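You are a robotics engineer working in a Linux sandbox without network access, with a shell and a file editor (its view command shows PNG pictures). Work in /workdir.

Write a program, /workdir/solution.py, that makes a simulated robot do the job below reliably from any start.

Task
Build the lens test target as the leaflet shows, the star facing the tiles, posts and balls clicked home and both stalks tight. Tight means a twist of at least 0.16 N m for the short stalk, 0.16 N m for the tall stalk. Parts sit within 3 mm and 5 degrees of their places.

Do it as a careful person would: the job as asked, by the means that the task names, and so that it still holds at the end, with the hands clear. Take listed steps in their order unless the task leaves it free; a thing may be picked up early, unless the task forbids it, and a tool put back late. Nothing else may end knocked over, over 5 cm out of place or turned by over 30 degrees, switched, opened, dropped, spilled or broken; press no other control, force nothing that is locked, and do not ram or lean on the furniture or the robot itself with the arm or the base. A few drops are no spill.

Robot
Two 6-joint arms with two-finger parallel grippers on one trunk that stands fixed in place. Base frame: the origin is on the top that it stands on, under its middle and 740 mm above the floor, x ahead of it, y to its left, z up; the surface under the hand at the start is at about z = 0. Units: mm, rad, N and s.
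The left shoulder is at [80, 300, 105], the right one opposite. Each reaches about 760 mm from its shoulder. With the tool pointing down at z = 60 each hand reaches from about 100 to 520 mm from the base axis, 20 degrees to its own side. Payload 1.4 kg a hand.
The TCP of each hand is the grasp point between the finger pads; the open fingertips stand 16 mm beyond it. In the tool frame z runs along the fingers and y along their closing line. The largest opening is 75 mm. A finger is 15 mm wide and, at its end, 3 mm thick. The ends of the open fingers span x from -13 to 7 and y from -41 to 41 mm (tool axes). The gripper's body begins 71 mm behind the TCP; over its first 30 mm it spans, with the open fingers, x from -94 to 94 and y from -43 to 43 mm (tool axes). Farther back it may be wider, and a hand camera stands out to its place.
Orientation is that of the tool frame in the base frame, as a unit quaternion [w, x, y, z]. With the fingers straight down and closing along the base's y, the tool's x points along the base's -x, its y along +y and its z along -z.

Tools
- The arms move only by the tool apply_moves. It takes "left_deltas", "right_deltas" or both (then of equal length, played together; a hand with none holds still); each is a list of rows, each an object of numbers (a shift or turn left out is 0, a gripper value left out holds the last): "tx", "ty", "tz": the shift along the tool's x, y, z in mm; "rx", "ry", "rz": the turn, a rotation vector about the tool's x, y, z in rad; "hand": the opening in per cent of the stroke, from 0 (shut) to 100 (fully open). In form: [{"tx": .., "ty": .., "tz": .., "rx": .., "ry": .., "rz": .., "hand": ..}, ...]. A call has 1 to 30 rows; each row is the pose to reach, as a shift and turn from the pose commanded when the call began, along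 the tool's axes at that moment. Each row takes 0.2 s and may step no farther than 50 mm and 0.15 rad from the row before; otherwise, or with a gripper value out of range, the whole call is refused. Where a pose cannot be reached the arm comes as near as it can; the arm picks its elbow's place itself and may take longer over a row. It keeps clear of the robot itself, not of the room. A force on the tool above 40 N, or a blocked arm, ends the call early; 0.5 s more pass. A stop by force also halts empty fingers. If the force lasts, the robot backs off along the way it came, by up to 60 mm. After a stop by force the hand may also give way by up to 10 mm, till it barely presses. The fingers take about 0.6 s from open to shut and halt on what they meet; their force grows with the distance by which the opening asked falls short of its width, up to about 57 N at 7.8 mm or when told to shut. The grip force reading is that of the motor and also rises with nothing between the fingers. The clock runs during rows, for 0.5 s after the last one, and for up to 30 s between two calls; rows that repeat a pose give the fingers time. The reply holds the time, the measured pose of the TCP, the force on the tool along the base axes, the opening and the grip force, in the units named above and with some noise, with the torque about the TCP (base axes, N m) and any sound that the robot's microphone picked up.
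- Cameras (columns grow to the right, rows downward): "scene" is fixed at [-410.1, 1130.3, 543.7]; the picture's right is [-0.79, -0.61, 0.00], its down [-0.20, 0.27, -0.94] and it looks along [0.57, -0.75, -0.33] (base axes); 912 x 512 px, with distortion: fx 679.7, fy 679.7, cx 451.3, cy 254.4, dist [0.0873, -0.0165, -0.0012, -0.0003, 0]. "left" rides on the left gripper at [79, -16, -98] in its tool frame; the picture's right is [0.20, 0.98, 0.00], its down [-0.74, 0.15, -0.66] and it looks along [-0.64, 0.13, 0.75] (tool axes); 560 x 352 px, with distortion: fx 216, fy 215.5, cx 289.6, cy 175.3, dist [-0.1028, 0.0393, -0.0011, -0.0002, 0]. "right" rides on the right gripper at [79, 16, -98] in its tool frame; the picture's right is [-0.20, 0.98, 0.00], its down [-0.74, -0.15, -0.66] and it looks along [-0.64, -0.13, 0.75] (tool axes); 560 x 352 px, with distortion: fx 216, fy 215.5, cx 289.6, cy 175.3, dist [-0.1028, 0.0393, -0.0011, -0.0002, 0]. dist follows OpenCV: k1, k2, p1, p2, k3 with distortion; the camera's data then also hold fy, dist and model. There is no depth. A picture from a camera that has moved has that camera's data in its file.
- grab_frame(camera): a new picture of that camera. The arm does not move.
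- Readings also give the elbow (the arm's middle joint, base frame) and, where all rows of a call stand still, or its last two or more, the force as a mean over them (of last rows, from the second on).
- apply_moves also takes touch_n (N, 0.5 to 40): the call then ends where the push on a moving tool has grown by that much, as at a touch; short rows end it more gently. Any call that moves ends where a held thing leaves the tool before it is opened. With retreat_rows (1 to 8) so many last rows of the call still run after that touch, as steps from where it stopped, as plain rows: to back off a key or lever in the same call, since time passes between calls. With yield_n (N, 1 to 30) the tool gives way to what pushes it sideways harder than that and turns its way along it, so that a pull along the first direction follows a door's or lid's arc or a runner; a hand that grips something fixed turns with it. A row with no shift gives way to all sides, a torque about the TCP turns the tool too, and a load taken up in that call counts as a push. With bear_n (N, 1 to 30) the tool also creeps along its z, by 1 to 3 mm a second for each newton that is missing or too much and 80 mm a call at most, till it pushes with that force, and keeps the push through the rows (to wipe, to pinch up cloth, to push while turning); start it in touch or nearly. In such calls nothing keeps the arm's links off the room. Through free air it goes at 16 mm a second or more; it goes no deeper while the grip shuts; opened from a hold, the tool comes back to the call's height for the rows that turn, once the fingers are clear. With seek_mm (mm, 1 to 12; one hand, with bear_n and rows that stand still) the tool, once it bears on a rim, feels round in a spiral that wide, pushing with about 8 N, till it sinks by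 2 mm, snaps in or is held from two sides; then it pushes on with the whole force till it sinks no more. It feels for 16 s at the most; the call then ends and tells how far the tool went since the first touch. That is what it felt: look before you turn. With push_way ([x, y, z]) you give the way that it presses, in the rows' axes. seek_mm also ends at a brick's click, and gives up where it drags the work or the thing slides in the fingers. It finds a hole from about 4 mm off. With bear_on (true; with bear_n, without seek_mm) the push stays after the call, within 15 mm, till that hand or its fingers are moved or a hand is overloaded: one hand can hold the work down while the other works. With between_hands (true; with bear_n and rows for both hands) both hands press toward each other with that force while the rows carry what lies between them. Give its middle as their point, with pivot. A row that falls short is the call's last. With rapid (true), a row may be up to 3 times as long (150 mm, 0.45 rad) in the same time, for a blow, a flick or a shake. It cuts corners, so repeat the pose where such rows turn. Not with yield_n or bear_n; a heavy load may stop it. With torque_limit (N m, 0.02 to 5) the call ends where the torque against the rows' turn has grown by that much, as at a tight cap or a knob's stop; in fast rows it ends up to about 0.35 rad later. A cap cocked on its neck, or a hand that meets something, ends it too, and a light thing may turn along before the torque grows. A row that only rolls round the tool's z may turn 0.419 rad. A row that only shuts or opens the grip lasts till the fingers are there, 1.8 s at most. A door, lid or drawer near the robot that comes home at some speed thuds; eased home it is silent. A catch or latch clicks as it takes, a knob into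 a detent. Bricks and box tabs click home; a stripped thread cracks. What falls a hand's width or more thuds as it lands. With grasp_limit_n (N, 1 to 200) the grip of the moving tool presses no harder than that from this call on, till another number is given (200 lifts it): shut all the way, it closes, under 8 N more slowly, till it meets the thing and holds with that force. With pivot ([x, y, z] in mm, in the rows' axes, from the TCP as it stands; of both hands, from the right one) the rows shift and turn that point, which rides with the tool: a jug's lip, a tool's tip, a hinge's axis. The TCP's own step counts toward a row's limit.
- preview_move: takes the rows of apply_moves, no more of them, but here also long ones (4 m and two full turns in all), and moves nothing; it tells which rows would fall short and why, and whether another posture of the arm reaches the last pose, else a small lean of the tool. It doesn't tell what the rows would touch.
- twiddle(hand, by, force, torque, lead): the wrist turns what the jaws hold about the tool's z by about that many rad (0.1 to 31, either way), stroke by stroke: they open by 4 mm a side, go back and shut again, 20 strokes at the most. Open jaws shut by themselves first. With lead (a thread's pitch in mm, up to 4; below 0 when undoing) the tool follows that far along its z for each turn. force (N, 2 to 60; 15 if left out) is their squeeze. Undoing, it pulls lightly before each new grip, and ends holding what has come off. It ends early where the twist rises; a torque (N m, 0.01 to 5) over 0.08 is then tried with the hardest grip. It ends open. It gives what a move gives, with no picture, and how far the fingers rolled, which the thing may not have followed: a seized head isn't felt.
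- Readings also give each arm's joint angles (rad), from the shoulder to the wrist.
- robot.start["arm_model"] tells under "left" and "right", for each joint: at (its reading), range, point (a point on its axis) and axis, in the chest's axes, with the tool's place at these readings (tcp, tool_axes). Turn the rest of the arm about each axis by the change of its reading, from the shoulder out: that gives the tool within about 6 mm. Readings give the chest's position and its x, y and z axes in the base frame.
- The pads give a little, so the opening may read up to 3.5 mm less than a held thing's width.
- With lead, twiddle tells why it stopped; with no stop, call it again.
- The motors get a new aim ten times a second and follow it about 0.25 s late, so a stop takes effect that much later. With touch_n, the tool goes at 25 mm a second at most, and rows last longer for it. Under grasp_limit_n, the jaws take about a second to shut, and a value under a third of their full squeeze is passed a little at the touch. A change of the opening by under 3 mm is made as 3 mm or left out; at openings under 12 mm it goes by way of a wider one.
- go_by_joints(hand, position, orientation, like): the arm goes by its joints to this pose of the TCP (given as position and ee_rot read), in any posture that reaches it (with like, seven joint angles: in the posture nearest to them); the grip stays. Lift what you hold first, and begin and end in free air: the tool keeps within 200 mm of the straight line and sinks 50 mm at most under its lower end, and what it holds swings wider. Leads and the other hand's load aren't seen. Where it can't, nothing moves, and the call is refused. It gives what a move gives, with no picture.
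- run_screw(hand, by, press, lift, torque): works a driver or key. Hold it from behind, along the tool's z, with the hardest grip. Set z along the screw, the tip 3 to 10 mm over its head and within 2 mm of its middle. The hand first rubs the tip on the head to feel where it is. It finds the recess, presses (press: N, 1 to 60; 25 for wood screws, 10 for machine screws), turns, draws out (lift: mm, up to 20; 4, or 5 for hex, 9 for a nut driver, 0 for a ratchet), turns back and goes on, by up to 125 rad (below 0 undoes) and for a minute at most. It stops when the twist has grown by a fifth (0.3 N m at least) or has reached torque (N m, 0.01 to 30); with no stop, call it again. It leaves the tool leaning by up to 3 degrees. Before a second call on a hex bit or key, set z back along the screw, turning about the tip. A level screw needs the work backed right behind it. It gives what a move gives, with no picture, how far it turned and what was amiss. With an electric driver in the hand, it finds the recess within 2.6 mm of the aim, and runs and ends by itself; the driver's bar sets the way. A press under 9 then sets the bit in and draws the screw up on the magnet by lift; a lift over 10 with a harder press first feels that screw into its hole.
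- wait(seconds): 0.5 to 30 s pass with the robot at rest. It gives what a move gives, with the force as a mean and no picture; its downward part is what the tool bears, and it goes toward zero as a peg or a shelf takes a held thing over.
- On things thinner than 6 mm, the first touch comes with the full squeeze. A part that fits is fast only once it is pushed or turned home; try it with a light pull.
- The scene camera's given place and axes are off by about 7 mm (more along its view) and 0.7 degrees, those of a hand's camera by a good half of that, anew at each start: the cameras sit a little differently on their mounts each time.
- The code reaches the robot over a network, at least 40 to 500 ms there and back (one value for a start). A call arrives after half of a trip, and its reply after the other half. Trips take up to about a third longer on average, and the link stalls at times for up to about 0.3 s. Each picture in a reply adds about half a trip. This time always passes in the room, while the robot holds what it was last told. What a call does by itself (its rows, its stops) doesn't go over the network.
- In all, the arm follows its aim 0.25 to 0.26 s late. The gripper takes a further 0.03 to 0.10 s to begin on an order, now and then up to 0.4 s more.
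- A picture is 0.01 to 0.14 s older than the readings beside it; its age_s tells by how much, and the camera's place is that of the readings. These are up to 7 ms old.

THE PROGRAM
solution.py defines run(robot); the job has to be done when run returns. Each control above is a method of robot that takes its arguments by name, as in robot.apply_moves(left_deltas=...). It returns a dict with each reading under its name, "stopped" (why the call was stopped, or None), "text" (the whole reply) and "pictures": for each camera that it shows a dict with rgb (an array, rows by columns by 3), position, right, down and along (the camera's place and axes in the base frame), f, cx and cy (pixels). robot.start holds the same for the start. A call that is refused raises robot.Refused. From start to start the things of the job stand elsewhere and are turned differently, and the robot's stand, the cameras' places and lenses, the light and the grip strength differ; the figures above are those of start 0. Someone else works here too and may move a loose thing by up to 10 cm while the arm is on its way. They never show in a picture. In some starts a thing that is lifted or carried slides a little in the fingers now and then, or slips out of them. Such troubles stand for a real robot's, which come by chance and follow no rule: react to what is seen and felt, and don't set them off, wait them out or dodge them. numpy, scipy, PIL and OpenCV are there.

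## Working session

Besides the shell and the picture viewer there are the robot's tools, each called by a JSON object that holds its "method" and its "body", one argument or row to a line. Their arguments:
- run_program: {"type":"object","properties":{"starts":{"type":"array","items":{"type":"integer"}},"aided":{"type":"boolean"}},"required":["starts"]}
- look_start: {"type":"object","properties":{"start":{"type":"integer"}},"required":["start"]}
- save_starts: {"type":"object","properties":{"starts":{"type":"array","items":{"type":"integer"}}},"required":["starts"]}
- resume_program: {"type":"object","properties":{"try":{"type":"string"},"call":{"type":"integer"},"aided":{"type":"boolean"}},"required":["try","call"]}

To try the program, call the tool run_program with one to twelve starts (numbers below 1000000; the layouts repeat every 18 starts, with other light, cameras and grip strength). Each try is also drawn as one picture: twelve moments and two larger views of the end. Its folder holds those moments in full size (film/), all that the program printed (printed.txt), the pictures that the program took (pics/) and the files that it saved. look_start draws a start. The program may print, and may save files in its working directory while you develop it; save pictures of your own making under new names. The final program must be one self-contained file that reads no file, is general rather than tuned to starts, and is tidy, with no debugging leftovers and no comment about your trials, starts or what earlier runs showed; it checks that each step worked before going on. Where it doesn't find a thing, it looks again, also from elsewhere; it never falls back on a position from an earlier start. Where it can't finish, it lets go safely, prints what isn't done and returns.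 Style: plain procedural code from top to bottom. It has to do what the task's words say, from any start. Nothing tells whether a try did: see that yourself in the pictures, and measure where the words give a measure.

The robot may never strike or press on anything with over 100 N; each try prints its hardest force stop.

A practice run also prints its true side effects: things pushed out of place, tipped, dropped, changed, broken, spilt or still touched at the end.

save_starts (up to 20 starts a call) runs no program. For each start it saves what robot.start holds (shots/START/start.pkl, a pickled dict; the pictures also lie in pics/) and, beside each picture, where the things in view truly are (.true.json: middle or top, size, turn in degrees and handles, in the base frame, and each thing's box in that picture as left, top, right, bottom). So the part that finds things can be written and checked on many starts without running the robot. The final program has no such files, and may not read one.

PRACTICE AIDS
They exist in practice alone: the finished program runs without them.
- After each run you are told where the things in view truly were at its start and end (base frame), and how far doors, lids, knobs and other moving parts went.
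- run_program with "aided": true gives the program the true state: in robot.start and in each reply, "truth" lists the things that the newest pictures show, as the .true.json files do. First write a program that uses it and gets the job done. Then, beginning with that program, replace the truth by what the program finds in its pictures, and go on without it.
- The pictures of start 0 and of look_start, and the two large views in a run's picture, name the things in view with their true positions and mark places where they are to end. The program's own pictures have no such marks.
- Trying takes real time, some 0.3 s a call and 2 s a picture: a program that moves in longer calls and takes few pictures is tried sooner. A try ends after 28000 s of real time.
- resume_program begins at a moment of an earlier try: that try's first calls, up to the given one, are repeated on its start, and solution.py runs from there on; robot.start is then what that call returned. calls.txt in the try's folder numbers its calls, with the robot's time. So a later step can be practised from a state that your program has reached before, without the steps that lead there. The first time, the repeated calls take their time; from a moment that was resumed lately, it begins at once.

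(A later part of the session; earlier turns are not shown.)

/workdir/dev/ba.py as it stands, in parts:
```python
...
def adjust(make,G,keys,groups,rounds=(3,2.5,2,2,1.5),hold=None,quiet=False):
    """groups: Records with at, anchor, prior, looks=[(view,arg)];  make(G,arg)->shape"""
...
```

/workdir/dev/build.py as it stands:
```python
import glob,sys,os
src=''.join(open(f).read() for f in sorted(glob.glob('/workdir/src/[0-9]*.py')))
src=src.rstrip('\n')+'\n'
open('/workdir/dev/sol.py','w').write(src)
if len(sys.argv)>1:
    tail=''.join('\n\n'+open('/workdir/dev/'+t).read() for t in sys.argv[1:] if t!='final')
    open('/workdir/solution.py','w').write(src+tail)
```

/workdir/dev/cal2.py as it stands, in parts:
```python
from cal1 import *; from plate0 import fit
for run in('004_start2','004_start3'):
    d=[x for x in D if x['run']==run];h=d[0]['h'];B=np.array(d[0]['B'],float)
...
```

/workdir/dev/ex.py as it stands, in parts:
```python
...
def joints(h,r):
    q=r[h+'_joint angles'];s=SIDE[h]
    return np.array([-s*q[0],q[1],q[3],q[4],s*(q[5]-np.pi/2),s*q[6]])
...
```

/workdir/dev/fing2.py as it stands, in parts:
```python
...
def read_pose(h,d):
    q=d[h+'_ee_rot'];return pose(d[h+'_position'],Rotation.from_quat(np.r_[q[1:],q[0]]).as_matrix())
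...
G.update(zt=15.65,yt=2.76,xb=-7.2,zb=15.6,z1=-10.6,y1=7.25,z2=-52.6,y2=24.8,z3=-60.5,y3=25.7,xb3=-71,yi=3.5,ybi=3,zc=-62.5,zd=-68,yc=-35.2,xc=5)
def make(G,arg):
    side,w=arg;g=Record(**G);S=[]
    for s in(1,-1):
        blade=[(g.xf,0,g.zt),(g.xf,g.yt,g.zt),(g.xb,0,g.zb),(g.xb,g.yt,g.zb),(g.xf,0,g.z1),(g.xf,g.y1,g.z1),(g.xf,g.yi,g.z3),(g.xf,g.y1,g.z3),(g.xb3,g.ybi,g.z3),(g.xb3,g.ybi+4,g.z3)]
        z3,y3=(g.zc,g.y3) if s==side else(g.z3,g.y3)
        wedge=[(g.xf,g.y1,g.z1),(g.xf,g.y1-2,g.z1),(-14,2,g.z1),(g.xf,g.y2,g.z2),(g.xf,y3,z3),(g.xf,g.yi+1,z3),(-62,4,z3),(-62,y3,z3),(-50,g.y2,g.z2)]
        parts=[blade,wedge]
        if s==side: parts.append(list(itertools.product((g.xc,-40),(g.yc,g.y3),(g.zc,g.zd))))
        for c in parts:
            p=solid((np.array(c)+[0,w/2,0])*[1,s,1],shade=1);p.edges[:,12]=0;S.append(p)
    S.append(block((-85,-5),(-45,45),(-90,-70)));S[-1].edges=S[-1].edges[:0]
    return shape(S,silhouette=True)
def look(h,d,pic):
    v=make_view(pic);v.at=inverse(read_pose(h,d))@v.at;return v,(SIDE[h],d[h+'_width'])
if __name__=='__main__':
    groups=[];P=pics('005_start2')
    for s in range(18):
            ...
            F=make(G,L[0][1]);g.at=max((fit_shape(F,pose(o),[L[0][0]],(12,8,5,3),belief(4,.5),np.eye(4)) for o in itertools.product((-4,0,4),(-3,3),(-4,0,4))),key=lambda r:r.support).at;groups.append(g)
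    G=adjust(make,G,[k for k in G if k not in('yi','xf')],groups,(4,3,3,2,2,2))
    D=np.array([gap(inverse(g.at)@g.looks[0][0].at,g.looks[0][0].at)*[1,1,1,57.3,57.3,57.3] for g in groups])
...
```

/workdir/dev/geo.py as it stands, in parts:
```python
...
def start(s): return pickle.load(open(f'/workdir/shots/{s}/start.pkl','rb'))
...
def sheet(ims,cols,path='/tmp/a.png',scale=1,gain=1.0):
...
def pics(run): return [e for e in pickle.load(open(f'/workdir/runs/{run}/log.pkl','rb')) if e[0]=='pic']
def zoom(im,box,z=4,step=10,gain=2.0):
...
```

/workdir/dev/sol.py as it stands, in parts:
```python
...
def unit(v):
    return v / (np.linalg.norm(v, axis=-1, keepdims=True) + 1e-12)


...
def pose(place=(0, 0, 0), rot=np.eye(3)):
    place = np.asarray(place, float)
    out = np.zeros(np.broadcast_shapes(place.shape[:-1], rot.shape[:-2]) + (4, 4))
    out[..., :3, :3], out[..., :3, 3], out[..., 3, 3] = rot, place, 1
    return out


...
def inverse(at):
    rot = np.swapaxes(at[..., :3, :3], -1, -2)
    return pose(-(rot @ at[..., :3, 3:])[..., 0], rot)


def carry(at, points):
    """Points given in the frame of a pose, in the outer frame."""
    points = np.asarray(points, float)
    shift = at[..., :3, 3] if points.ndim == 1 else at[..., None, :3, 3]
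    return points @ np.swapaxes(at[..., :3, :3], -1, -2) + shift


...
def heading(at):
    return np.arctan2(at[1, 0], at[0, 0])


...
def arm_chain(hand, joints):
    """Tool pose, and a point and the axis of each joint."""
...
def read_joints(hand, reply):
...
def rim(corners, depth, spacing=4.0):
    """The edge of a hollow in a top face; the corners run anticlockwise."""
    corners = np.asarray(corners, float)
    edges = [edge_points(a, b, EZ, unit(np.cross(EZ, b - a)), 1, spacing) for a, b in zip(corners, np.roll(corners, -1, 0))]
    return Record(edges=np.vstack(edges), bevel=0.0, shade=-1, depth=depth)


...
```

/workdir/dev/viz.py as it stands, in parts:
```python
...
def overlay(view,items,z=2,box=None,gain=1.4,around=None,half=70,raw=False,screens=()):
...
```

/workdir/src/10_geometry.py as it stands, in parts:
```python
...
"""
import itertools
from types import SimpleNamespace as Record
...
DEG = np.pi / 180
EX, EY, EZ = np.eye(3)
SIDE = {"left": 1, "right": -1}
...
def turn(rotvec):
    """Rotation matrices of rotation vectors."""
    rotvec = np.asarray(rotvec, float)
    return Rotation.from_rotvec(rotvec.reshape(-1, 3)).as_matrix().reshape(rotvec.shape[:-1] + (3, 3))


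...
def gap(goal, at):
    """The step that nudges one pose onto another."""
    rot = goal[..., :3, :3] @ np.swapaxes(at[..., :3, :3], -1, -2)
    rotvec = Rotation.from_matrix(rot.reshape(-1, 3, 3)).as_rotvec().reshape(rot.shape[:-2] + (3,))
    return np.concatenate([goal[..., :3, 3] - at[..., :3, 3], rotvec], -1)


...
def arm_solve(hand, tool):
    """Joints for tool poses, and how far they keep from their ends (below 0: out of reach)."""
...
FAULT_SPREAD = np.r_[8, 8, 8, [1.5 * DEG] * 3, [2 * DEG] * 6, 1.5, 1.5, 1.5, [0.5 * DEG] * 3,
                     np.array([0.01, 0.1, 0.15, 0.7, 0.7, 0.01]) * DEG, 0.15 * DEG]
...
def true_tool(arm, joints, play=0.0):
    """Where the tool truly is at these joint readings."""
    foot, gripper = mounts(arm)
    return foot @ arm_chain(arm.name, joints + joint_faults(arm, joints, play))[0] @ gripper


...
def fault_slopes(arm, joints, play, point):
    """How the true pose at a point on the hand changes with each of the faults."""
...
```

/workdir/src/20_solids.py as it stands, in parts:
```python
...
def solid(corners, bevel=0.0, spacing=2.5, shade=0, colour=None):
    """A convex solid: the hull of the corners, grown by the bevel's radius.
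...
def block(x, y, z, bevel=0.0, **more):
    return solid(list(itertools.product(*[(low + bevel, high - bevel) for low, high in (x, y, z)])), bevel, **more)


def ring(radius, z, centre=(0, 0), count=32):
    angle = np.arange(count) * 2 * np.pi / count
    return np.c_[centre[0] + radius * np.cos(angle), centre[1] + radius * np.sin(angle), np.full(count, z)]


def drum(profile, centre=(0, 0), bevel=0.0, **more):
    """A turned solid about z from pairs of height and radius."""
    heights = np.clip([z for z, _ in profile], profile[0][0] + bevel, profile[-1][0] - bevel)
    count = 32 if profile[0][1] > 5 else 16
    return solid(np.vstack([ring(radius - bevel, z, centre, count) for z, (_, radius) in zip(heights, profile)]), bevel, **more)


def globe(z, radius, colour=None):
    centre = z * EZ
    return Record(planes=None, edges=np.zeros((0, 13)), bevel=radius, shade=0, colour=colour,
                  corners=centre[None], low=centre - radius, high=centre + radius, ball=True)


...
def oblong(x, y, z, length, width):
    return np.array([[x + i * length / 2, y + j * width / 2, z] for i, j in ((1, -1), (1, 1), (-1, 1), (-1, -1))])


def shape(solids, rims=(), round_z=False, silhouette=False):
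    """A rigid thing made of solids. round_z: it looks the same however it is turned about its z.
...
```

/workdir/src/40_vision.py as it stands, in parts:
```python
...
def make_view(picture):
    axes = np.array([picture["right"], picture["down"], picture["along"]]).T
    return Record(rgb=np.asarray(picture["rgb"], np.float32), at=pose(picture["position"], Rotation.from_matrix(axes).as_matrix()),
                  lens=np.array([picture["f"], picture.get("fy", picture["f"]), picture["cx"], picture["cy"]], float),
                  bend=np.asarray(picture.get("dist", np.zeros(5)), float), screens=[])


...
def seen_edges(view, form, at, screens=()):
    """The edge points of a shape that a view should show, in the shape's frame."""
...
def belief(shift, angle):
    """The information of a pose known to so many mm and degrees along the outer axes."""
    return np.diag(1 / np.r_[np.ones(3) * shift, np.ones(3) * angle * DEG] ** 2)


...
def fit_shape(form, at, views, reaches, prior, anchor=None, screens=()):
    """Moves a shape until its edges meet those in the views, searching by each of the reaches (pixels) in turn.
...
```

View /tmp/a.png

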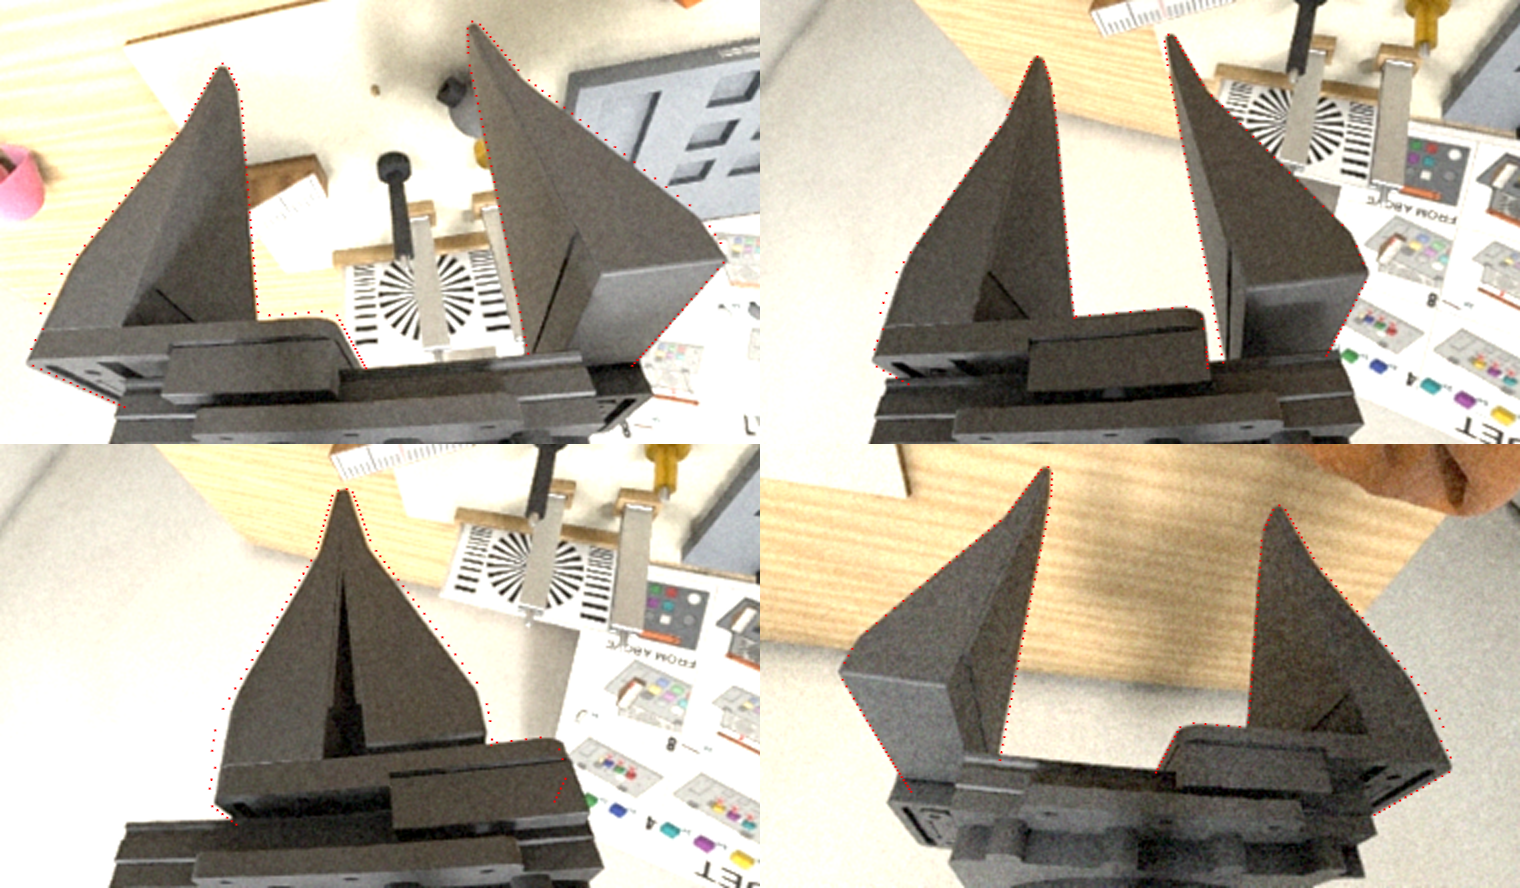

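```bash
cd /workdir/dev; python3 - <<'EOF'
p='fing2.py';s=open(p).read()
s=s.replace("def make(G","G.update(y0=-0.5,y4=24,xw=-62,yw=24)\ndef make(G")
s=s.replace("[0,w/2,0]","[0,w/2+g.y0,0]")
s=s.replace("z3,y3=(g.zc,g.y3) if s==side else(g.z3,g.y3)","z3,y3=(g.zc,g.y4) if s==side else(g.z3,g.y3)")
s=s.replace("(-62,y3,z3),(-50,g.y2,g.z2)]","(-62,g.yw,z3),(-50,g.y2-1,g.z2)]").replace("(g.yc,g.y3)","(g.yc,g.y4)")
s=s.replace("    G=adjust(make,G,[k","    G=adjust(make,G,[k for k in G if k not in('yi','xf','xw')],groups[4:6],(6,5,4,4,3,3,2,2),hold=dict(zt=.01))\n    G=adjust(make,G,[k")
s=s.replace("('yi','xf')]","('yi','xf','xw')]")
open(p,'w').write(s)
EOF
time python3 fing2.py
```

```text
med 0.351 zt=15.65(0.01) yt=2.64(0.07) xb=-7.65(0.20) zb=15.82(0.30) z1=-11.46(0.27) y1=7.37(0.09) z2=-50.20(0.25) y2=23.28(0.11) z3=-61.42(0.15) y3=24.75(0.07) xb3=-75.00(0.54) ybi=3.50(0.12) zc=-63.21(0.16) zd=-68.90(0.15) yc=-35.09(0.07) xc=5.95(0.10) y0=-0.01(0.04) y4=22.71(0.09) yw=24.51(0.14)
med 0.156 zt=14.57(0.66) yt=2.90(0.04) xb=-7.26(0.11) zb=13.69(0.68) z1=-12.21(0.67) y1=7.64(0.05) z2=-49.66(0.67) y2=23.21(0.06) z3=-61.83(0.66) y3=25.53(0.05) xb3=-74.09(0.29) ybi=3.77(0.08) zc=-63.98(0.66) zd=-69.93(0.66) yc=-35.02(0.05) xc=6.06(0.05) y0=-0.30(0.04) y4=22.97(0.06) yw=25.38(0.10)
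[-0.15  0.13  0.28 -0.02  0.13 -0.03] [2.79 1.87 4.06 0.23 0.18 0.23]
[-1.64 -0.2  -0.45 -0.07  0.02 -0.01] [3.98 2.42 4.89 0.22 0.29 0.31]
[0.85 0.88 0.85 0.81 0.58 0.33 0.88 0.88 0.92 0.84 0.89 0.85 0.9  0.81 0.89 0.82 0.81 0.77 0.89 0.84 0.84 0.87 0.88 0.89 0.81 0.84 0.92 0.86 0.9  0.8  0.87 0.84 0.83
 0.87 0.86 0.79]
[[ 5.37 -0.93 -3.5   0.05 -0.1   0.23]
 [ 0.68 -2.01  4.1  -0.18  0.07 -0.24]
 [-2.26  3.68  3.59 -0.24  0.2   0.13]
 [ 1.95  1.43 -2.58 -0.23 -0.01  0.39]]
real	0m39.753s
user	0m39.445s
sys	0m0.504s
```

View /tmp/a.png

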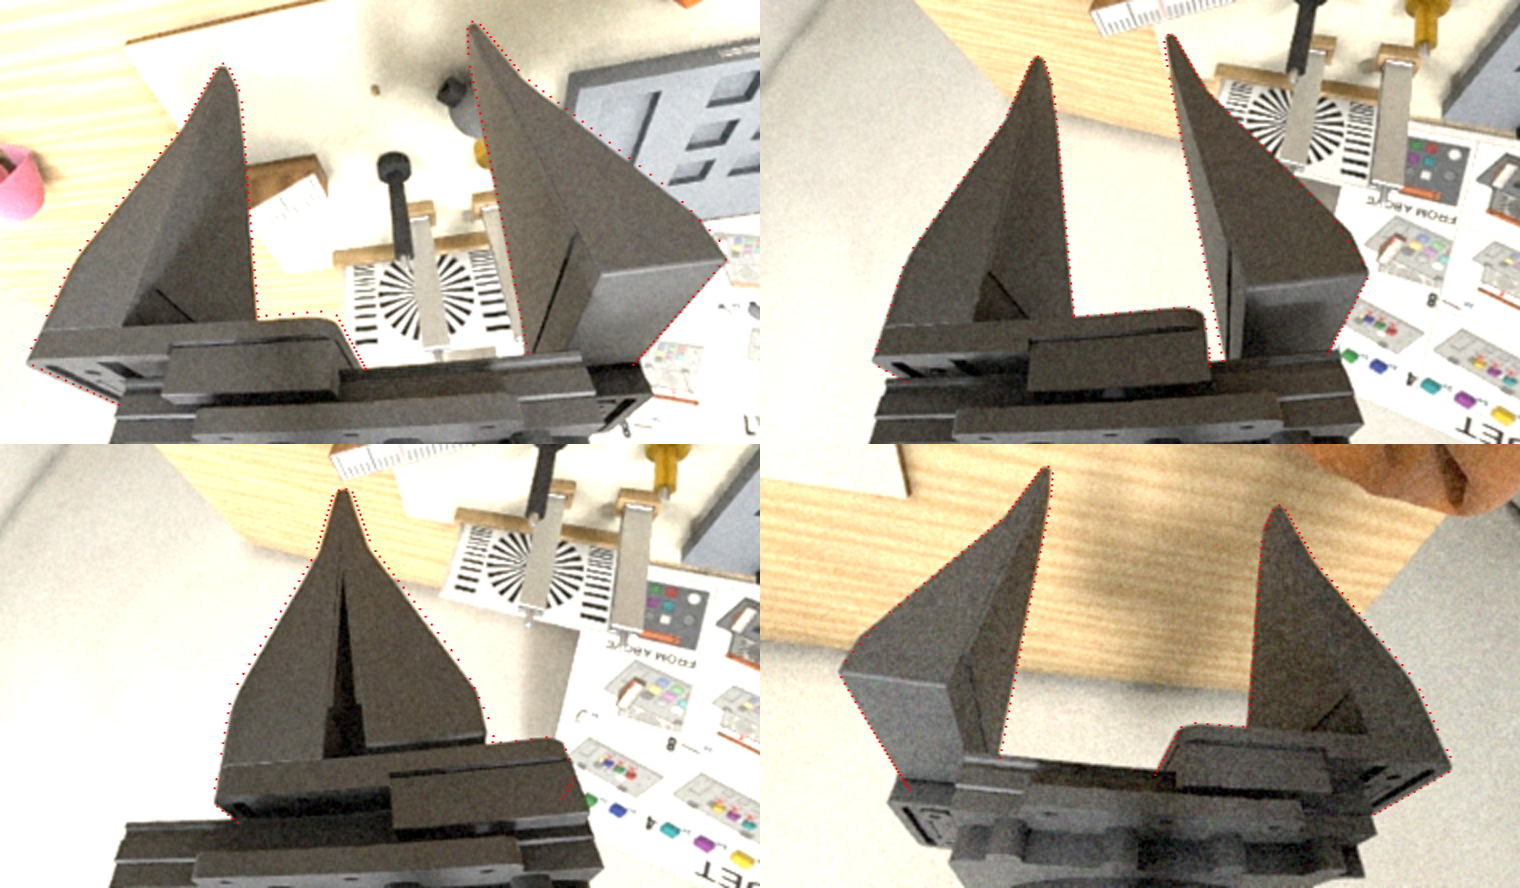

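```bash
cd /workdir/dev; python3 - <<'EOF'
from fing2 import *
for h in SIDE:
    M=[]
    for p in pics('004_start2')+pics('004_start3')+pics('005_start2'):
        if p[1]==h: M.append(inverse(arm_chain(h,read_joints(h,p[4]))[0])@make_view(p[3]).at)
    M=np.array(M);m=pose(np.median(M[:,:3,3],0),Rotation.from_matrix(M[:,:3,:3]).mean().as_matrix());np.set_printoptions(precision=4);print(h,len(M),m,gap(M,m).std(0))
p='fing2.py';s=open(p).read()
s=s.replace("v.at=inverse(read_pose(h,d))@v.at;","v.at=nominal(h);")
s=s.replace("def look(","""def nominal(h):
    s=SIDE[h];along=unit(np.array([-0.643,0.133*s,0.754]));right=unit(np.cross(along,EZ))
    return pose([78.6,-16.3*s,-98],np.array([right,np.cross(along,right),along]).T)
def look(""")
open(p,'w').write(s)
EOF
python3 -c "
from fing2 import *
print(nominal('left'),nominal('right'))"; time python3 fing2.py
```

```text
left 42 [[  0.2029  -0.7385  -0.643   78.9305]
 [  0.9792   0.1531   0.1332 -16.4614]
 [  0.0001  -0.6567   0.7542 -98.0739]
 [  0.       0.       0.       1.    ]] [0.6039 0.7901 0.3    0.0007 0.0008 0.0008]
right 68 [[ -0.2031  -0.7385  -0.643   78.5065]
 [  0.9792  -0.1529  -0.1337  16.1358]
 [  0.0004  -0.6567   0.7541 -97.2312]
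 [  0.       0.       0.       1.    ]] [0.5938 0.488  0.3038 0.0012 0.001  0.0013]
[[  0.2   -0.74  -0.64  78.6 ]
 [  0.98   0.15   0.13 -16.3 ]
 [ -0.    -0.66   0.75 -98.  ]
 [  0.     0.     0.     1.  ]] [[ -0.2   -0.74  -0.64  78.6 ]
 [  0.98  -0.15  -0.13  16.3 ]
 [  0.    -0.66   0.75 -98.  ]
 [  0.     0.     0.     1.  ]]
med 0.17 zt=15.65(0.01) yt=2.81(0.06) xb=-7.71(0.19) zb=15.10(0.28) z1=-11.35(0.24) y1=7.63(0.08) z2=-53.82(0.20) y2=25.30(0.09) z3=-61.56(0.14) y3=24.98(0.07) xb3=-74.80(0.48) ybi=3.78(0.11) zc=-63.37(0.14) zd=-69.18(0.14) yc=-35.25(0.07) xc=6.43(0.11) y0=-0.09(0.04) y4=22.71(0.09) yw=25.02(0.13)
med 0.129 zt=14.68(0.66) yt=2.95(0.04) xb=-7.38(0.10) zb=13.52(0.68) z1=-12.10(0.67) y1=7.75(0.05) z2=-54.43(0.66) y2=25.43(0.06) z3=-62.24(0.66) y3=25.31(0.05) xb3=-74.43(0.28) ybi=3.89(0.07) zc=-64.28(0.66) zd=-70.27(0.66) yc=-35.23(0.05) xc=6.58(0.06) y0=-0.23(0.04) y4=22.71(0.06) yw=25.35(0.09)
[ 0.44 -0.23 -0.08 -0.08  0.02 -0.05] [2.86 2.12 4.02 0.22 0.17 0.22]
[-1.27 -0.15  0.23 -0.02 -0.07  0.  ] [4.04 2.36 4.87 0.2  0.26 0.3 ]
[0.85 0.88 0.85 0.81 0.88 0.81 0.87 0.88 0.9  0.83 0.88 0.84 0.89 0.81 0.89 0.8  0.81 0.76 0.88 0.82 0.82 0.86 0.88 0.89 0.81 0.84 0.91 0.86 0.89 0.8  0.86 0.83 0.81
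 0.86 0.85 0.76]
[[ 6.34 -1.65 -4.    0.15 -0.12  0.18]
 [ 1.58 -2.17  4.99 -0.07 -0.04 -0.21]
 [-2.72  3.52  2.99 -0.26  0.08  0.08]
 [ 2.04  1.95 -1.37 -0.17 -0.15  0.37]]
real	0m39.869s
user	0m39.478s
sys	0m0.589s
```

```bash
cd /workdir/dev; python3 - <<'EOF'
from fing2 import *
np.set_printoptions(precision=3)
P=pics('005_start2')
for p in P[0:12:2]+P[12:22]:
    h=p[1];v=make_view(p[3]);M=inverse(arm_chain(h,read_joints(h,p[4]))[0])@v.at;M2=inverse(read_pose(h,p[4]))@v.at
    print(p[4][h+'_position'],p[3]['position'],M[:3,3],M2[:3,3],p[3].get('age_s'))
print({k:v for k,v in P[0][3].items() if k!='rgb'}); print(P[0][4]['text'])
for s in range(0,18,2):
    d=start(s);print(*[(inverse(arm_chain(h,read_joints(h,d))[0])@make_view(d['pictures'][h]).at)[:3,3] for h in SIDE])
EOF
```

```text
[186.1, -585.2, 210.0] [  86.2 -531.6  265. ] [ 78.912  15.918 -96.941] [ 78.877  15.948 -96.964] 0.035
[185.8, -585.4, 210.0] [  85.7 -531.9  264.4] [ 78.809  16.075 -96.811] [ 78.853  15.816 -96.818] 0.038
[187.1, -585.9, 210.9] [  86.9 -532.4  265.2] [ 78.676  16.148 -96.954] [ 78.823  16.211 -96.824] 0.02
[186.4, -586.1, 210.9] [  86.1 -532.6  265.3] [ 78.96   15.803 -96.94 ] [ 78.714  16.122 -97.087] 0.046
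[186.4, -586.0, 210.9] [  86.1 -532.5  265.3] [ 78.96   15.803 -96.94 ] [ 78.714  16.122 -97.087] 0.029
[186.6, -585.9, 210.8] [  86.3 -532.5  265.3] [ 78.824  15.855 -97.042] [ 78.693  15.988 -97.127] 0.041
[435.6, -430.9, 74.9] [ 408.3 -470.8  191.1] [ 79.093  16.379 -96.519] [ 79.179  16.717 -96.39 ] 0.031
[472.8, -480.0, 147.5] [ 349.9 -449.7  143.5] [ 79.558  15.745 -97.268] [ 79.637  15.883 -97.181] 0.031
[411.4, -511.1, 148.8] [ 405.2 -385.   151.8] [ 79.148  15.994 -97.1  ] [ 79.097  15.838 -97.168] 0.03
[446.7, -430.9, 141.2] [ 353.4 -514.2  162.9] [ 79.428  16.236 -97.684] [ 79.317  16.309 -97.763] 0.05
[481.8, -551.1, 105.6] [ 465.9 -437.4  156.4] [ 78.037  16.056 -97.024] [ 78.073  15.921 -97.017] 0.049
[348.5, -567.4, 96.8] [ 367.6 -481.1  186.6] [ 78.181  16.308 -97.46 ] [ 78.139  16.219 -97.508] 0.034
[311.0, -568.2, 80.3] [ 288.6 -506.8  187.6] [ 77.903  16.355 -97.204] [ 77.901  16.386 -97.2  ] 0.041
[498.8, -369.7, 60.3] [ 375.6 -342.    69.4] [ 79.023  15.811 -97.641] [ 79.121  15.899 -97.547] 0.023
[465.5, -376.3, 68.3] [ 435.7 -254.4   80.2] [ 79.022  16.272 -96.85 ] [ 79.038  16.315 -96.83 ] 0.024
[457.2, -342.8, 82.5] [ 465.  -437.7  166.1] [ 79.363  16.135 -97.453] [ 79.277  16.118 -97.525] 0.028
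{'position': array([  86.2, -531.6,  265. ]), 'right': array([ 0.262,  0.882, -0.392]), 'down': array([0.533, 0.206, 0.821]), 'along': array([ 0.804, -0.424, -0.416]), 'f': 216.0, 'cx': 289.6, 'cy': 175.3, 'fy': 215.5, 'dist': array([-0.103,  0.039, -0.001, -0.   ,  0.   ]), 'model': 'radial', 'age_s': 0.035}
clock: 11.7
left_position: [249.7, 419.7, 169.6]
left_ee_rot: [0.085, -0.174, 0.981, 0.017]
left_force: [1.7, 0.4, 1.1]
left_mean force: [2.11, 0.62, 1.62]
left_moment: [-0.02, 0.07, 0.06]
left_width: 74.9
left_grip_force: 0.0
left_joint angles: [-0.548, -0.157, 0.0, 1.777, 1.353, 1.541, -0.194]
left_elbow: [41.9, 288.9, 366.0]
right_position: [186.1, -585.2, 210.0]
right_ee_rot: [0.134, 0.002, 0.962, -0.236]
right_force: [1.1, -2.5, 1.5]
right_mean force: [1.47, -1.63, 1.86]
right_moment: [0.04, 0.07, 0.04]
right_width: 74.9
right_grip_force: 0.0
right_joint angles: [-1.026, -0.23, 0.0, 1.784, 1.038, 1.587, -1.026]
right_elbow: [38.9, -266.1, 362.0]
left joints allow a turn about the tool's z of: [1.92, -2.443]
chest position: [-0.0, -0.1, 105.1]
chest axes: [[1.0, 0.0, 0.0], [0.0, 1.0, 0.0], [0.0, 0.0, 1.0]]
[ 78.556 -16.905 -98.453] [ 78.349  15.498 -97.284]
[ 78.749 -17.099 -98.141] [ 78.153  15.554 -97.566]
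[ 78.919 -15.154 -98.197] [ 79.063  17.004 -97.395]
[ 79.355 -16.099 -98.505] [ 79.059  15.997 -97.26 ]
[ 79.012 -17.256 -98.1  ] [ 78.33   15.499 -97.251]
[ 79.152 -16.899 -98.118] [ 78.792  15.56  -97.089]
[ 78.322 -17.461 -98.274] [ 77.752  15.7   -96.98 ]
[ 79.309 -15.656 -98.449] [ 78.947  16.494 -97.344]
[ 79.02  -16.861 -98.477] [ 78.384  15.752 -97.165]
```

```bash
cd /workdir; cat > src/30_shapes.py <<'EOF'


# ---------------------------------------------------------------- the gripper

def camera_mount(hand):
    side = SIDE[hand]
    along = unit(np.array([-0.643, 0.1335 * side, 0.7542]))
    right = unit(np.cross(along, EZ))
    return pose([78.6, -16.3 * side, -98], np.array([right, np.cross(along, right), along]).T)


BLADE = [(6, -0.2, 15), (6, 2.7, 15), (-7.4, -0.2, 13.9), (-7.4, 2.7, 13.9), (6, -0.2, -11.8), (6, 7.5, -11.8),
         (6, 3.3, -61.9), (6, 7.5, -61.9), (-74.4, 3.7, -61.9), (-74.4, 7.7, -61.9)]
WEDGE = [(6, 7.5, -11.8), (6, 5.5, -11.8), (-14, 1.8, -11.8), (6, 25.2, -54.1), (-50, 24.2, -54.1)]


@functools.lru_cache(maxsize=None)
def fingers_at(hand, tenths):
    solids = [block((-85, -5), (-45, 45), (-90, -70))]
    for side in (1, -1):
        carriage = side == SIDE[hand]
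        z, y = (-64, 22.5) if carriage else (-61.9, 25.1)
        pieces = [BLADE, WEDGE + [(6, y, z), (6, 4.3, z), (-62, 3.8, z), (-62, 25.1, z)]]
        if carriage:
            pieces.append(list(itertools.product((6.5, -40), (-35.4, y), (z, -70))))
        solids += [solid((np.array(corners) + tenths / 20 * EY) * [1, side, 1], shade=1) for corners in pieces]
    solids[0].edges = solids[0].edges[:0]
    for piece in solids:
        piece.edges[:, 12] = 0
    return shape(solids, silhouette=True)


def fingers(hand, width):
    """The fingers' shape in the tool frame at an opening."""
    return fingers_at(hand, round(10 * width))
EOF
sed -i 's/^import itertools/import functools\nimport itertools/' src/10_geometry.py
cat > src/50_calibration.py <<'EOF'


# ---------------------------------------------------------------- calibrating the arms

def camera_pose(arm, joints, play):
    return true_tool(arm, joints, play) @ arm.mount


def carried_over(lever):
    """Turns a small step of a pose into the step at a point that lies a lever away."""
    return np.block([[np.eye(3), np.cross(lever, np.eye(3))], [np.zeros((3, 3)), np.eye(3)]])


ARM_NOISE = np.linalg.inv(belief(0.4, 0.1))


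def calibrate(arm):
    """Finds the faults of an arm's readings that best explain its sightings of the base."""
    for _ in range(3):
        info, pull = np.diag(FAULT_SPREAD ** -2.0), -arm.fault / FAULT_SPREAD ** 2
        for sight in arm.sightings:
            camera = camera_pose(arm, sight.joints, sight.play)
            miss = gap(sight.base, camera @ sight.seen)
            lever = carried_over(sight.base[:3, 3] - camera[:3, 3])
            trust = np.linalg.inv(sight.noise + lever @ ARM_NOISE @ lever.T)
            trust = trust / (1 + miss @ trust @ miss / 40)
            slopes = fault_slopes(arm, sight.joints, sight.play, sight.base[:3, 3])
            info, pull = info + slopes.T @ trust @ slopes, pull + slopes.T @ trust @ miss
        arm.doubt = np.linalg.inv(info)
        arm.fault = arm.fault + arm.doubt @ pull
EOF
cd dev; python3 build.py; cat > plate1.py <<'EOF'
from ba import *; from viz import *; from geo import start,pics
import pickle
GP=dict(L=200,W=300,th=16,bev=0.5,pw=29.5,px=46,py=46,x0=-28,y0=0,rx=-35,ry=-114,rl=101.4,rw=37.4,sx=80,sy=85,sa=24,sb=28,sh=12,ia=17,ib=21,sbev=0.3,u1=0,u2=-74,uy=114,ur=3,uh=10)
def plate(G,arg=None):
    g=Record(**G)
    S=[block((-g.L/2,g.L/2),(-g.W/2,g.W/2),(-g.th,0),g.bev,spacing=6,shade=1)]
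    S+=[block((g.sx-g.sa/2,g.sx+g.sa/2),(s*g.sy-g.sb/2,s*g.sy+g.sb/2),(0,g.sh),g.sbev,spacing=4) for s in(1,-1)]
    S+=[drum([(0,g.ur),(g.uh,g.ur)],(x,g.uy)) for x in(g.u1,g.u2)]
    R=[rim(oblong(g.x0+i*g.px,g.y0+j*g.py,0,g.pw,g.pw),6) for i in(-1,0,1) for j in(-1,0,1)]+[rim(oblong(g.rx,g.ry,0,g.rl,g.rw),6)]
    R+=[rim(oblong(g.sx,s*g.sy,g.sh,g.ia,g.ib),12) for s in(1,-1)]
    return shape(S,R)
def load(runs,h):
    V=[]
    for run in runs:
        for i,p in enumerate(pics(run)):
            if p[1]!=h: continue
            v=make_view(p[3]);v.given=v.at;v.joints=read_joints(h,p[4]);v.width=p[4][h+'_width'];v.hand=h;v.tag=(run,i,p[2]);v.truth=p[5];V.append(v)
    last=None;play=0
    for v in V:
        if last is not None and abs(v.joints[0]-last)>0.004: play=np.sign(v.joints[0]-last)
        last=v.joints[0];v.play=play
    return V
def mount_of(h,V):
    at=None;prior=belief(4,.4)
    for v in V[:12]:
        v.at=camera_mount(h);v.screens=[];F=fingers(h,v.width)
        if at is None: at=max((fit_shape(F,pose(o),[v],(12,8,5,3),prior,np.eye(4)) for o in itertools.product((-4,0,4),(-3,3),(-4,0,4))),key=lambda r:r.support).at;anchor=np.eye(4)
        r=fit_shape(F,at,[v],(3,2),prior,anchor)
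        if r.support>.5: at=anchor=r.at;prior=prior+r.info
    return inverse(at)@camera_mount(h)
def place(arm,v):
    v.at=camera_pose(arm,v.joints,v.play);v.screens=[(fingers(v.hand,v.width),v.at@inverse(arm.mount))]
def sights(arm,V,F,B,wide):
    arm.sightings=[]
    for v in V:
        place(arm,v);best=None
        for o in([0,0],[.04,0],[-.04,0],[0,.04],[0,-.04]) if wide else([0,0],):
            r=fit_shape(F,v.at@pose(rot=turn(o+[0]))@inverse(v.at)@B,[v],(12,8,5,3,2) if wide else(5,3,2,2),belief(15,3))
            if best is None or r.support>best.support:best=r
        v.fit=best
        if best.support>.5 and best.count>60: arm.sightings.append(Record(joints=v.joints,play=v.play,base=B,seen=inverse(v.at)@best.at,noise=np.linalg.inv(best.info+belief(15,3)),view=v))
    calibrate(arm);calibrate(arm)
if __name__=='__main__':
    F=plate(GP);out={}
    for runs,h,B in((['004_start2','005_start2'],'right',[380,-270,28]),(['004_start3'],'left',[380,130,28])):
        V=load(runs,h);B=pose(B);arm=Record(name=h,fault=np.zeros(25),mount=mount_of(h,V[::3]));print(gap(arm.mount,camera_mount(h)))
        sights(arm,V[:36:3],F,B,True);sights(arm,V,F,B,False);print(np.array([v.fit.support for v in V]))
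        out[h]=(arm,V,B)
    groups=[Record(at=s.view.at@s.seen,anchor=s.view.at@s.seen,prior=belief(5,1),looks=[(s.view,None)]) for h in out for s in out[h][0].sightings]
    G=adjust(plate,GP,[k for k in GP if k not in('L','W')],groups,(2.5,2,2,1.5));F=plate(G)
    for h,(arm,V,B) in out.items():
        for mode in 'read','given':
            if mode=='given':
                for v in V: v.joints=arm_solve(h,v.given@inverse(camera_mount(h)))[0]
            sights(arm,V,F,B,False)
            M=np.array([gap(B@inverse(s.seen),camera_pose(arm,s.joints,s.play)) for s in arm.sightings])*[1,1,1,57.3,57.3,57.3]
            print(h,mode,len(M),1.48*np.median(abs(M),0),'\n',arm.fault/np.r_[1,1,1,[DEG]*9,1,1,1,[DEG]*10])
    pickle.dump((G,out),open('/tmp/plate3.pkl','wb'))
EOF
time python3 plate1.py
```

```text
[ 1.36 -2.15  5.3  -0.   -0.   -0.  ]
[0.78 0.74 0.79 0.78 0.81 0.81 0.84 0.78 0.74 0.78 0.77 0.84 0.68 0.76 0.79 0.71 0.81 0.83 0.8  0.82 0.73 0.83 0.88 0.7  0.75 0.78 0.82 0.68 0.81 0.8  0.69 0.72 0.83
 0.83 0.77 0.75 0.74 0.74 0.74 0.75 0.75 0.75 0.77 0.   0.   0.73 0.   0.   0.   0.68 0.66 0.75 0.84 0.48 0.33 0.69 0.74 0.74 0.55 0.94 0.   0.72 0.37 0.79 0.   0.
 0.   0.62]
[-2.71  3.57  3.28 -0.    0.    0.  ]
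[0.78 0.78 0.79 0.75 0.8  0.87 0.86 0.79 0.79 0.86 0.81 0.85 0.72 0.79 0.73 0.79 0.81 0.74 0.76 0.78 0.8  0.78 0.91 0.75 0.78 0.81 0.81 0.76 0.69 0.82 0.7  0.66 0.7
 0.83 0.89 0.83]
med 0.093 th=16.49(0.08) bev=0.39(0.07) pw=29.41(0.02) px=45.95(0.02) py=45.93(0.02) x0=-28.13(0.02) y0=-0.09(0.02) rx=-35.17(0.04) ry=-113.88(0.03) rl=101.19(0.07) rw=37.30(0.04) sx=79.73(0.04) sy=84.88(0.03) sa=24.78(0.12) sb=29.04(0.08) sh=12.49(0.05) ia=16.90(0.07) ib=21.01(0.06) sbev=2.42(0.20) u1=0.48(0.07) u2=-72.99(0.07) uy=114.06(0.06) ur=2.64(0.04) uh=9.29(0.11)
right read 55 [0.39 0.51 0.54 0.11 0.13 0.13] 
 [-0.47 -2.14 -0.51 -0.06 -1.18 -0.03 -0.06  0.46  0.28 -0.81  0.6  -1.55 -0.05  0.2  -0.48 -0.06 -0.04  0.08  0.    0.04  0.01  0.39  0.6   0.   -0.1 ]
right given 54 [0.47 0.38 0.34 0.1  0.11 0.09] 
 [-0.4  -1.25  0.34 -0.   -1.25 -0.03 -0.06  0.5   0.4  -0.84  0.59 -1.55 -0.02  0.15 -0.36 -0.08 -0.03  0.08  0.    0.04 -0.01  0.42  0.7   0.   -0.1 ]
left read 36 [0.38 0.3  0.28 0.11 0.09 0.06] 
 [ 0.96 -2.62 -0.13 -0.1  -1.1  -0.07 -0.13  0.27  0.23 -0.61  1.06 -1.14 -0.    0.25 -0.15  0.04 -0.01  0.05  0.    0.05  0.04  0.42  0.69  0.   -0.11]
left given 36 [0.36 0.36 0.4  0.12 0.08 0.07] 
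 [ 0.06 -2.57 -0.55 -0.08 -1.13 -0.07 -0.12  0.3   0.08 -0.61  1.04 -1.13 -0.06  0.31 -0.15  0.03  0.    0.04  0.    0.05  0.07  0.41  0.71  0.   -0.12]
real	0m21.734s
user	0m20.412s
sys	0m0.900s
```

```bash
cd /workdir/dev; python3 -c "
from geo import *
P=pics('005_start2');Z=lambda k,x,y,r=60,z=3,g=1.5:zoom(P[k][3]['rgb'],(x-r,max(y-r,0),x+r,max(y-r,0)+2*r),z=z,gain=g,step=0)
sheet([Z(12,280,110),Z(13,290,115),Z(17,490,160),Z(17,400,60),Z(16,170,190),Z(20,295,100,45,4,3),Z(21,290,108,30,6,3),Z(23,290,115,30,6,2),Z(24,60,60,60,3,2),Z(30,375,60),Z(32,460,60),Z(31,290,100,45,4,2),Z(14,150,90),Z(18,295,100,45,4,2.5),Z(12,425,70,45,4),Z(29,283,110,30,6)],4)
"
```

```text
(no output)
```

View /tmp/a.png

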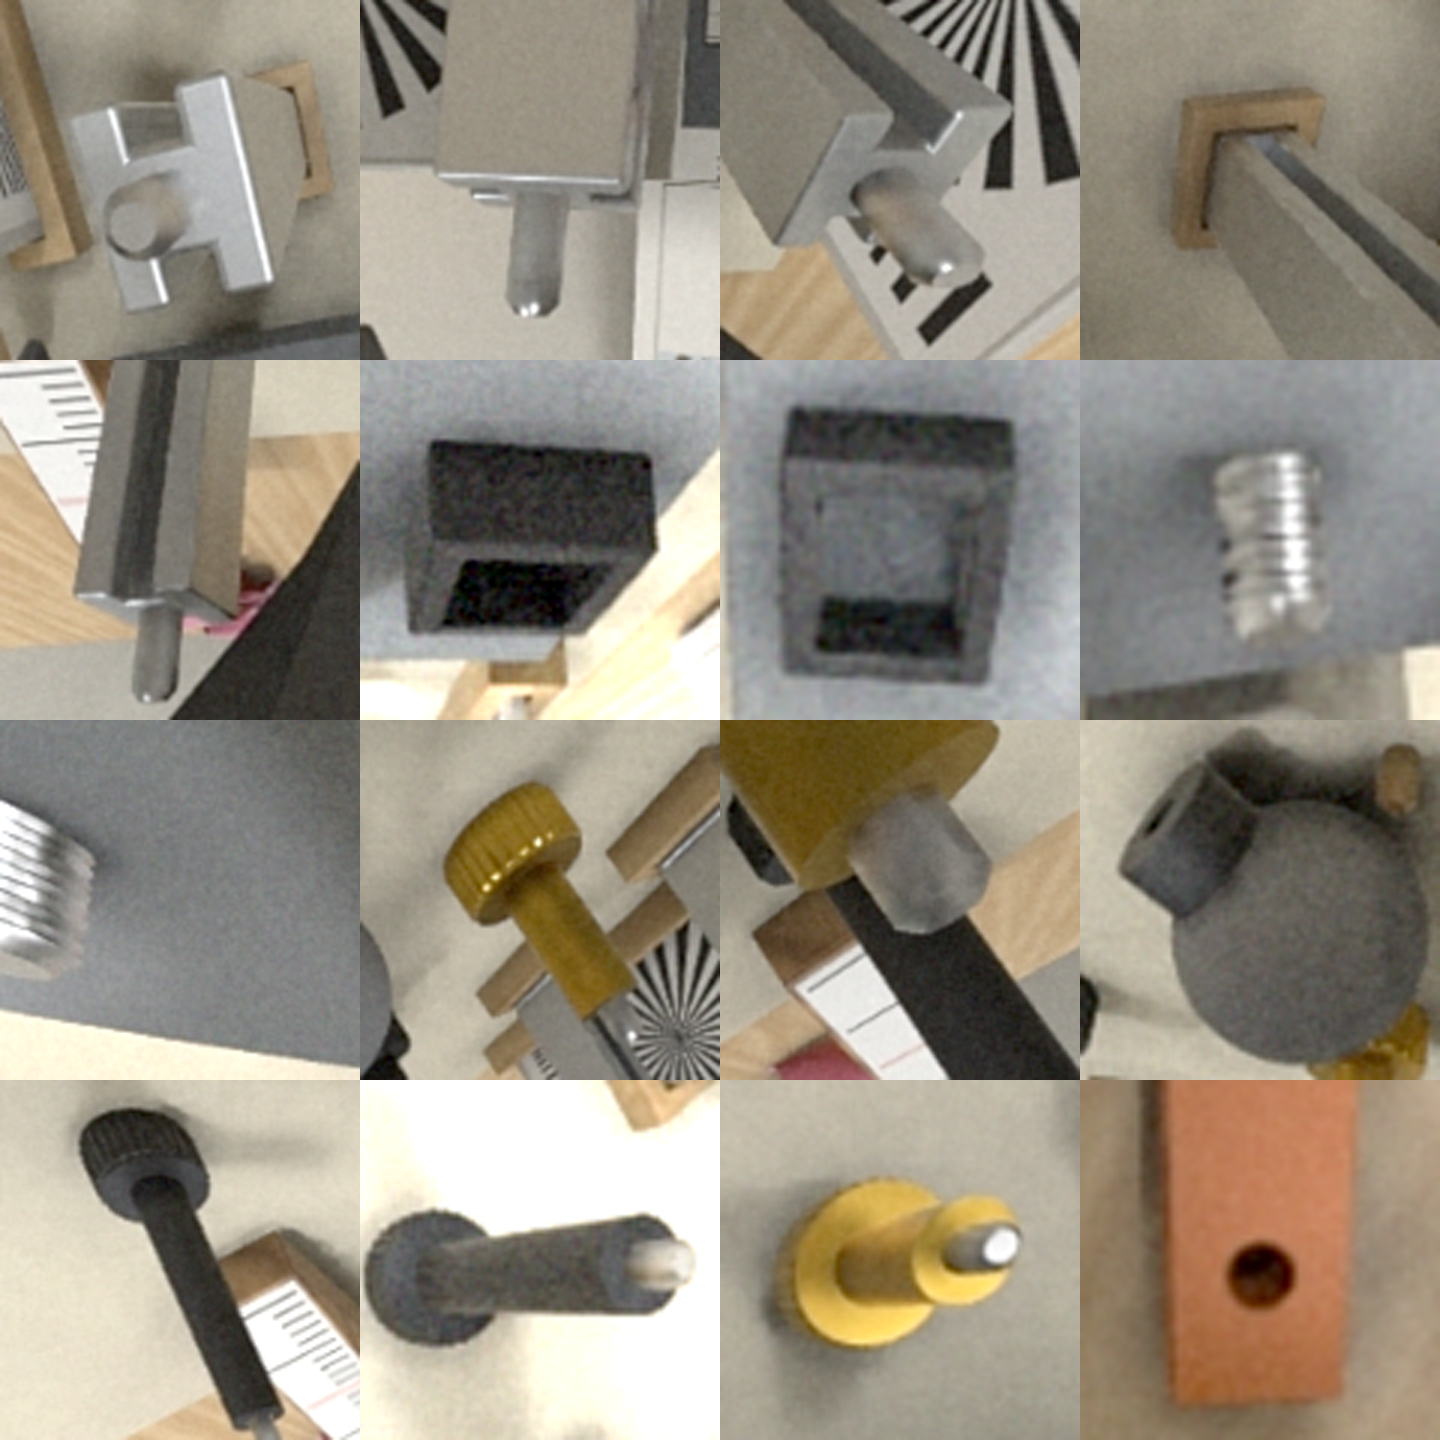

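```bash
cd /workdir/dev; cat > parts1.py <<'EOF'
from plate1 import *
import sys
G,out=pickle.load(open('/tmp/plate3.pkl','rb'));arm,V,B=out['right']
for v in V:
    place(arm,v)
    if v.fit.support>.5 and v.fit.count>150:
        s=[s for s in arm.sightings if s.view is v][0];r=fit_shape(plate(G),B,[v],(2,2),belief(.7,.15));T=v.screens[0][1]
        C=B@inverse(r.at);v.at=C@v.at;v.screens=[(v.screens[0][0],C@T)]
def post(G,a=None):
    g=Record(**G)
    return shape([block((g.gw/2,g.x),(-g.y,g.y),(0,g.h),.4),block((-g.x,-g.gw/2),(-g.y,g.y),(0,g.h),.4),block((-g.gw/2-.4,g.gw/2+.4),(-g.gy,g.gy),(0,g.h-.1)),drum([(g.h-1,g.r),(g.H-1.5,g.r),(g.H,g.r-1.2)])])
def stalk(G,a=None):
    g=Record(**G)
    return shape([drum([(0,g.R),(g.f,g.R)],bevel=.5),drum([(g.f-1,g.s),(g.h,g.s)]),drum([(g.h-1,g.r),(g.H-1.2,g.r),(g.H,g.r-1)])],round_z=True)
def ball(G,a=None):
    g=Record(**G);return shape([globe(g.c,g.R),drum([(0,g.n),(g.c-12,g.n)])],round_z=True)
def chart(G,a=None):
    g=Record(**G);return shape([block((-g.t,g.t),(-g.w,g.w),(0,g.h),.4,spacing=4)])
def rail(G,a=None):
    g=Record(**G);return shape([block((-g.t,g.t),(-g.w,g.w),(0,g.h),g.b,spacing=4)],[rim(ring(g.r,g.h,(0,s*g.y),16),12) for s in(1,-1)])
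def tile(G,a=None):
    g=Record(**G);return shape([block((-g.w,g.w),(-g.w,g.w),(0,g.h),g.b)])
def ramp(G,a=None):
    g=Record(**G);return shape([solid([(x,s*g.w,z) for s in(1,-1) for x,z in((-g.l,0),(g.l,0),(g.l,g.h),(-g.l,g.h0))],spacing=4)])
def holder(G,a=None):
    g=Record(**G);return shape([block((-g.x,g.x),(-g.y,g.y),(0,g.h),.4)])
def tp(c,yaw,h,tl=0): return pose(c,turn([0,0,yaw*DEG])@turn([0,tl*DEG,0]))@pose([0,0,-h/2])
J=dict(
 post=(post,dict(x=8,y=10,h=120,gw=5,gy=5,r=3,H=131),[pose([420,-470,8]),pose([420,-535,8])],('x',)),
 short=(stalk,dict(R=12,f=12,s=6,h=45,r=2.8,H=54),[pose([345,-470,8])],()),
 tall=(stalk,dict(R=12,f=12,s=6,h=80,r=2.8,H=89),[pose([345,-545,8])],()),
 chart=(chart,dict(t=2,w=79,h=102),[tp([482,-540,59],0,102,4),tp([482,-540,59],0,102,-4)],('h',)),
 rail=(rail,dict(t=10,w=100,h=12,b=.7,r=3.5,y=85),[tp([184,-280,13],25,12)],()),
 tile=(tile,dict(w=14,h=18,b=1),[tp(t['centre'],t['yaw'],18) for t in V[0].truth if 'tile' in t['name']],()),
 ramp=(ramp,dict(w=18,l=50,h=68,h0=10),[tp([339,-650,42],-88,68),tp([339,-650,42],92,68)],()),
 holder=(holder,dict(x=13,y=15,h=10),[pose([420,-470,8]),pose([420,-535,8])],()),
 cholder=(holder,dict(x=8,y=86,h=12),[pose([482,-540,8])],()),
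)
def truth(name):
    for v in V:
        for t in v.truth or ():
            if t['name']==name: return t
for n in('grey ball','mirror ball'):
    t=truth(n);J[n[:4]]=(ball,dict(c=27,R=18,n=8),[tp(t['centre'],y,45,77) for y in range(0,360,45)],())
ims=[]
for name in sys.argv[1:]:
    make,G0,ats,fixed=J[name];F=make(G0);fits=[]
    for at in ats:
        vs=[v for v in V if np.linalg.norm(v.at[:3,3]-carry(at,F.centre))<260 and len(seen_edges(v,F,at)[0])>15]
        if not vs: continue
        r=fit_shape(F,at,vs,(8,6,4,3,3,2),belief(3,4));fits.append((r,vs))
    if name in('chart','ramp','grey','mirr'): fits=[max(fits,key=lambda f:f[0].support)]
    groups=[Record(at=r.at,anchor=r.at,prior=belief(3,3),looks=[(v,None) for v in vs]) for r,vs in fits]
    keys=[k for k in G0 if k not in fixed];G1=adjust(make,G0,keys,groups,(5,4,3,3,2),quiet=True)
    print(name,[(carry(g.at,[0,0,0]).round(1),g.at[:3,2].round(3),round(heading(g.at)/DEG,1)) for g in groups][:9])
    groups=[Record(at=g.at,anchor=g.at,prior=belief(.6,.3),looks=[l]) for g in groups for l,s in zip(g.looks,g.sup) if s>.3]
    G1=adjust(make,G1,keys,groups,(3,2,2,1.5));F=make(G1)
    groups.sort(key=lambda g:np.linalg.norm(g.looks[0][0].at[:3,3]-carry(g.at,F.centre)));print('  ',np.array([g.sup[0] for g in groups]))
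    ims+=[overlay(g.looks[0][0],[(F,g.at)],z=2,around=carry(g.at,F.centre),half=85) for g in groups[:2]]
sheet(ims,4)
EOF
time python3 parts1.py post short tall chart rail tile ramp holder cholder grey mirr
```

```text
Traceback (most recent call last):
  File "/workdir/dev/parts1.py", line 44, in <module>
    t=truth(n);J[n[:4]]=(ball,dict(c=27,R=18,n=8),[tp(t['centre'],y,45,77) for y in range(0,360,45)],())
                                                      ~^^^^^^^^^^
TypeError: 'NoneType' object is not subscriptable

real	0m2.019s
user	0m1.866s
sys	0m0.243s
```

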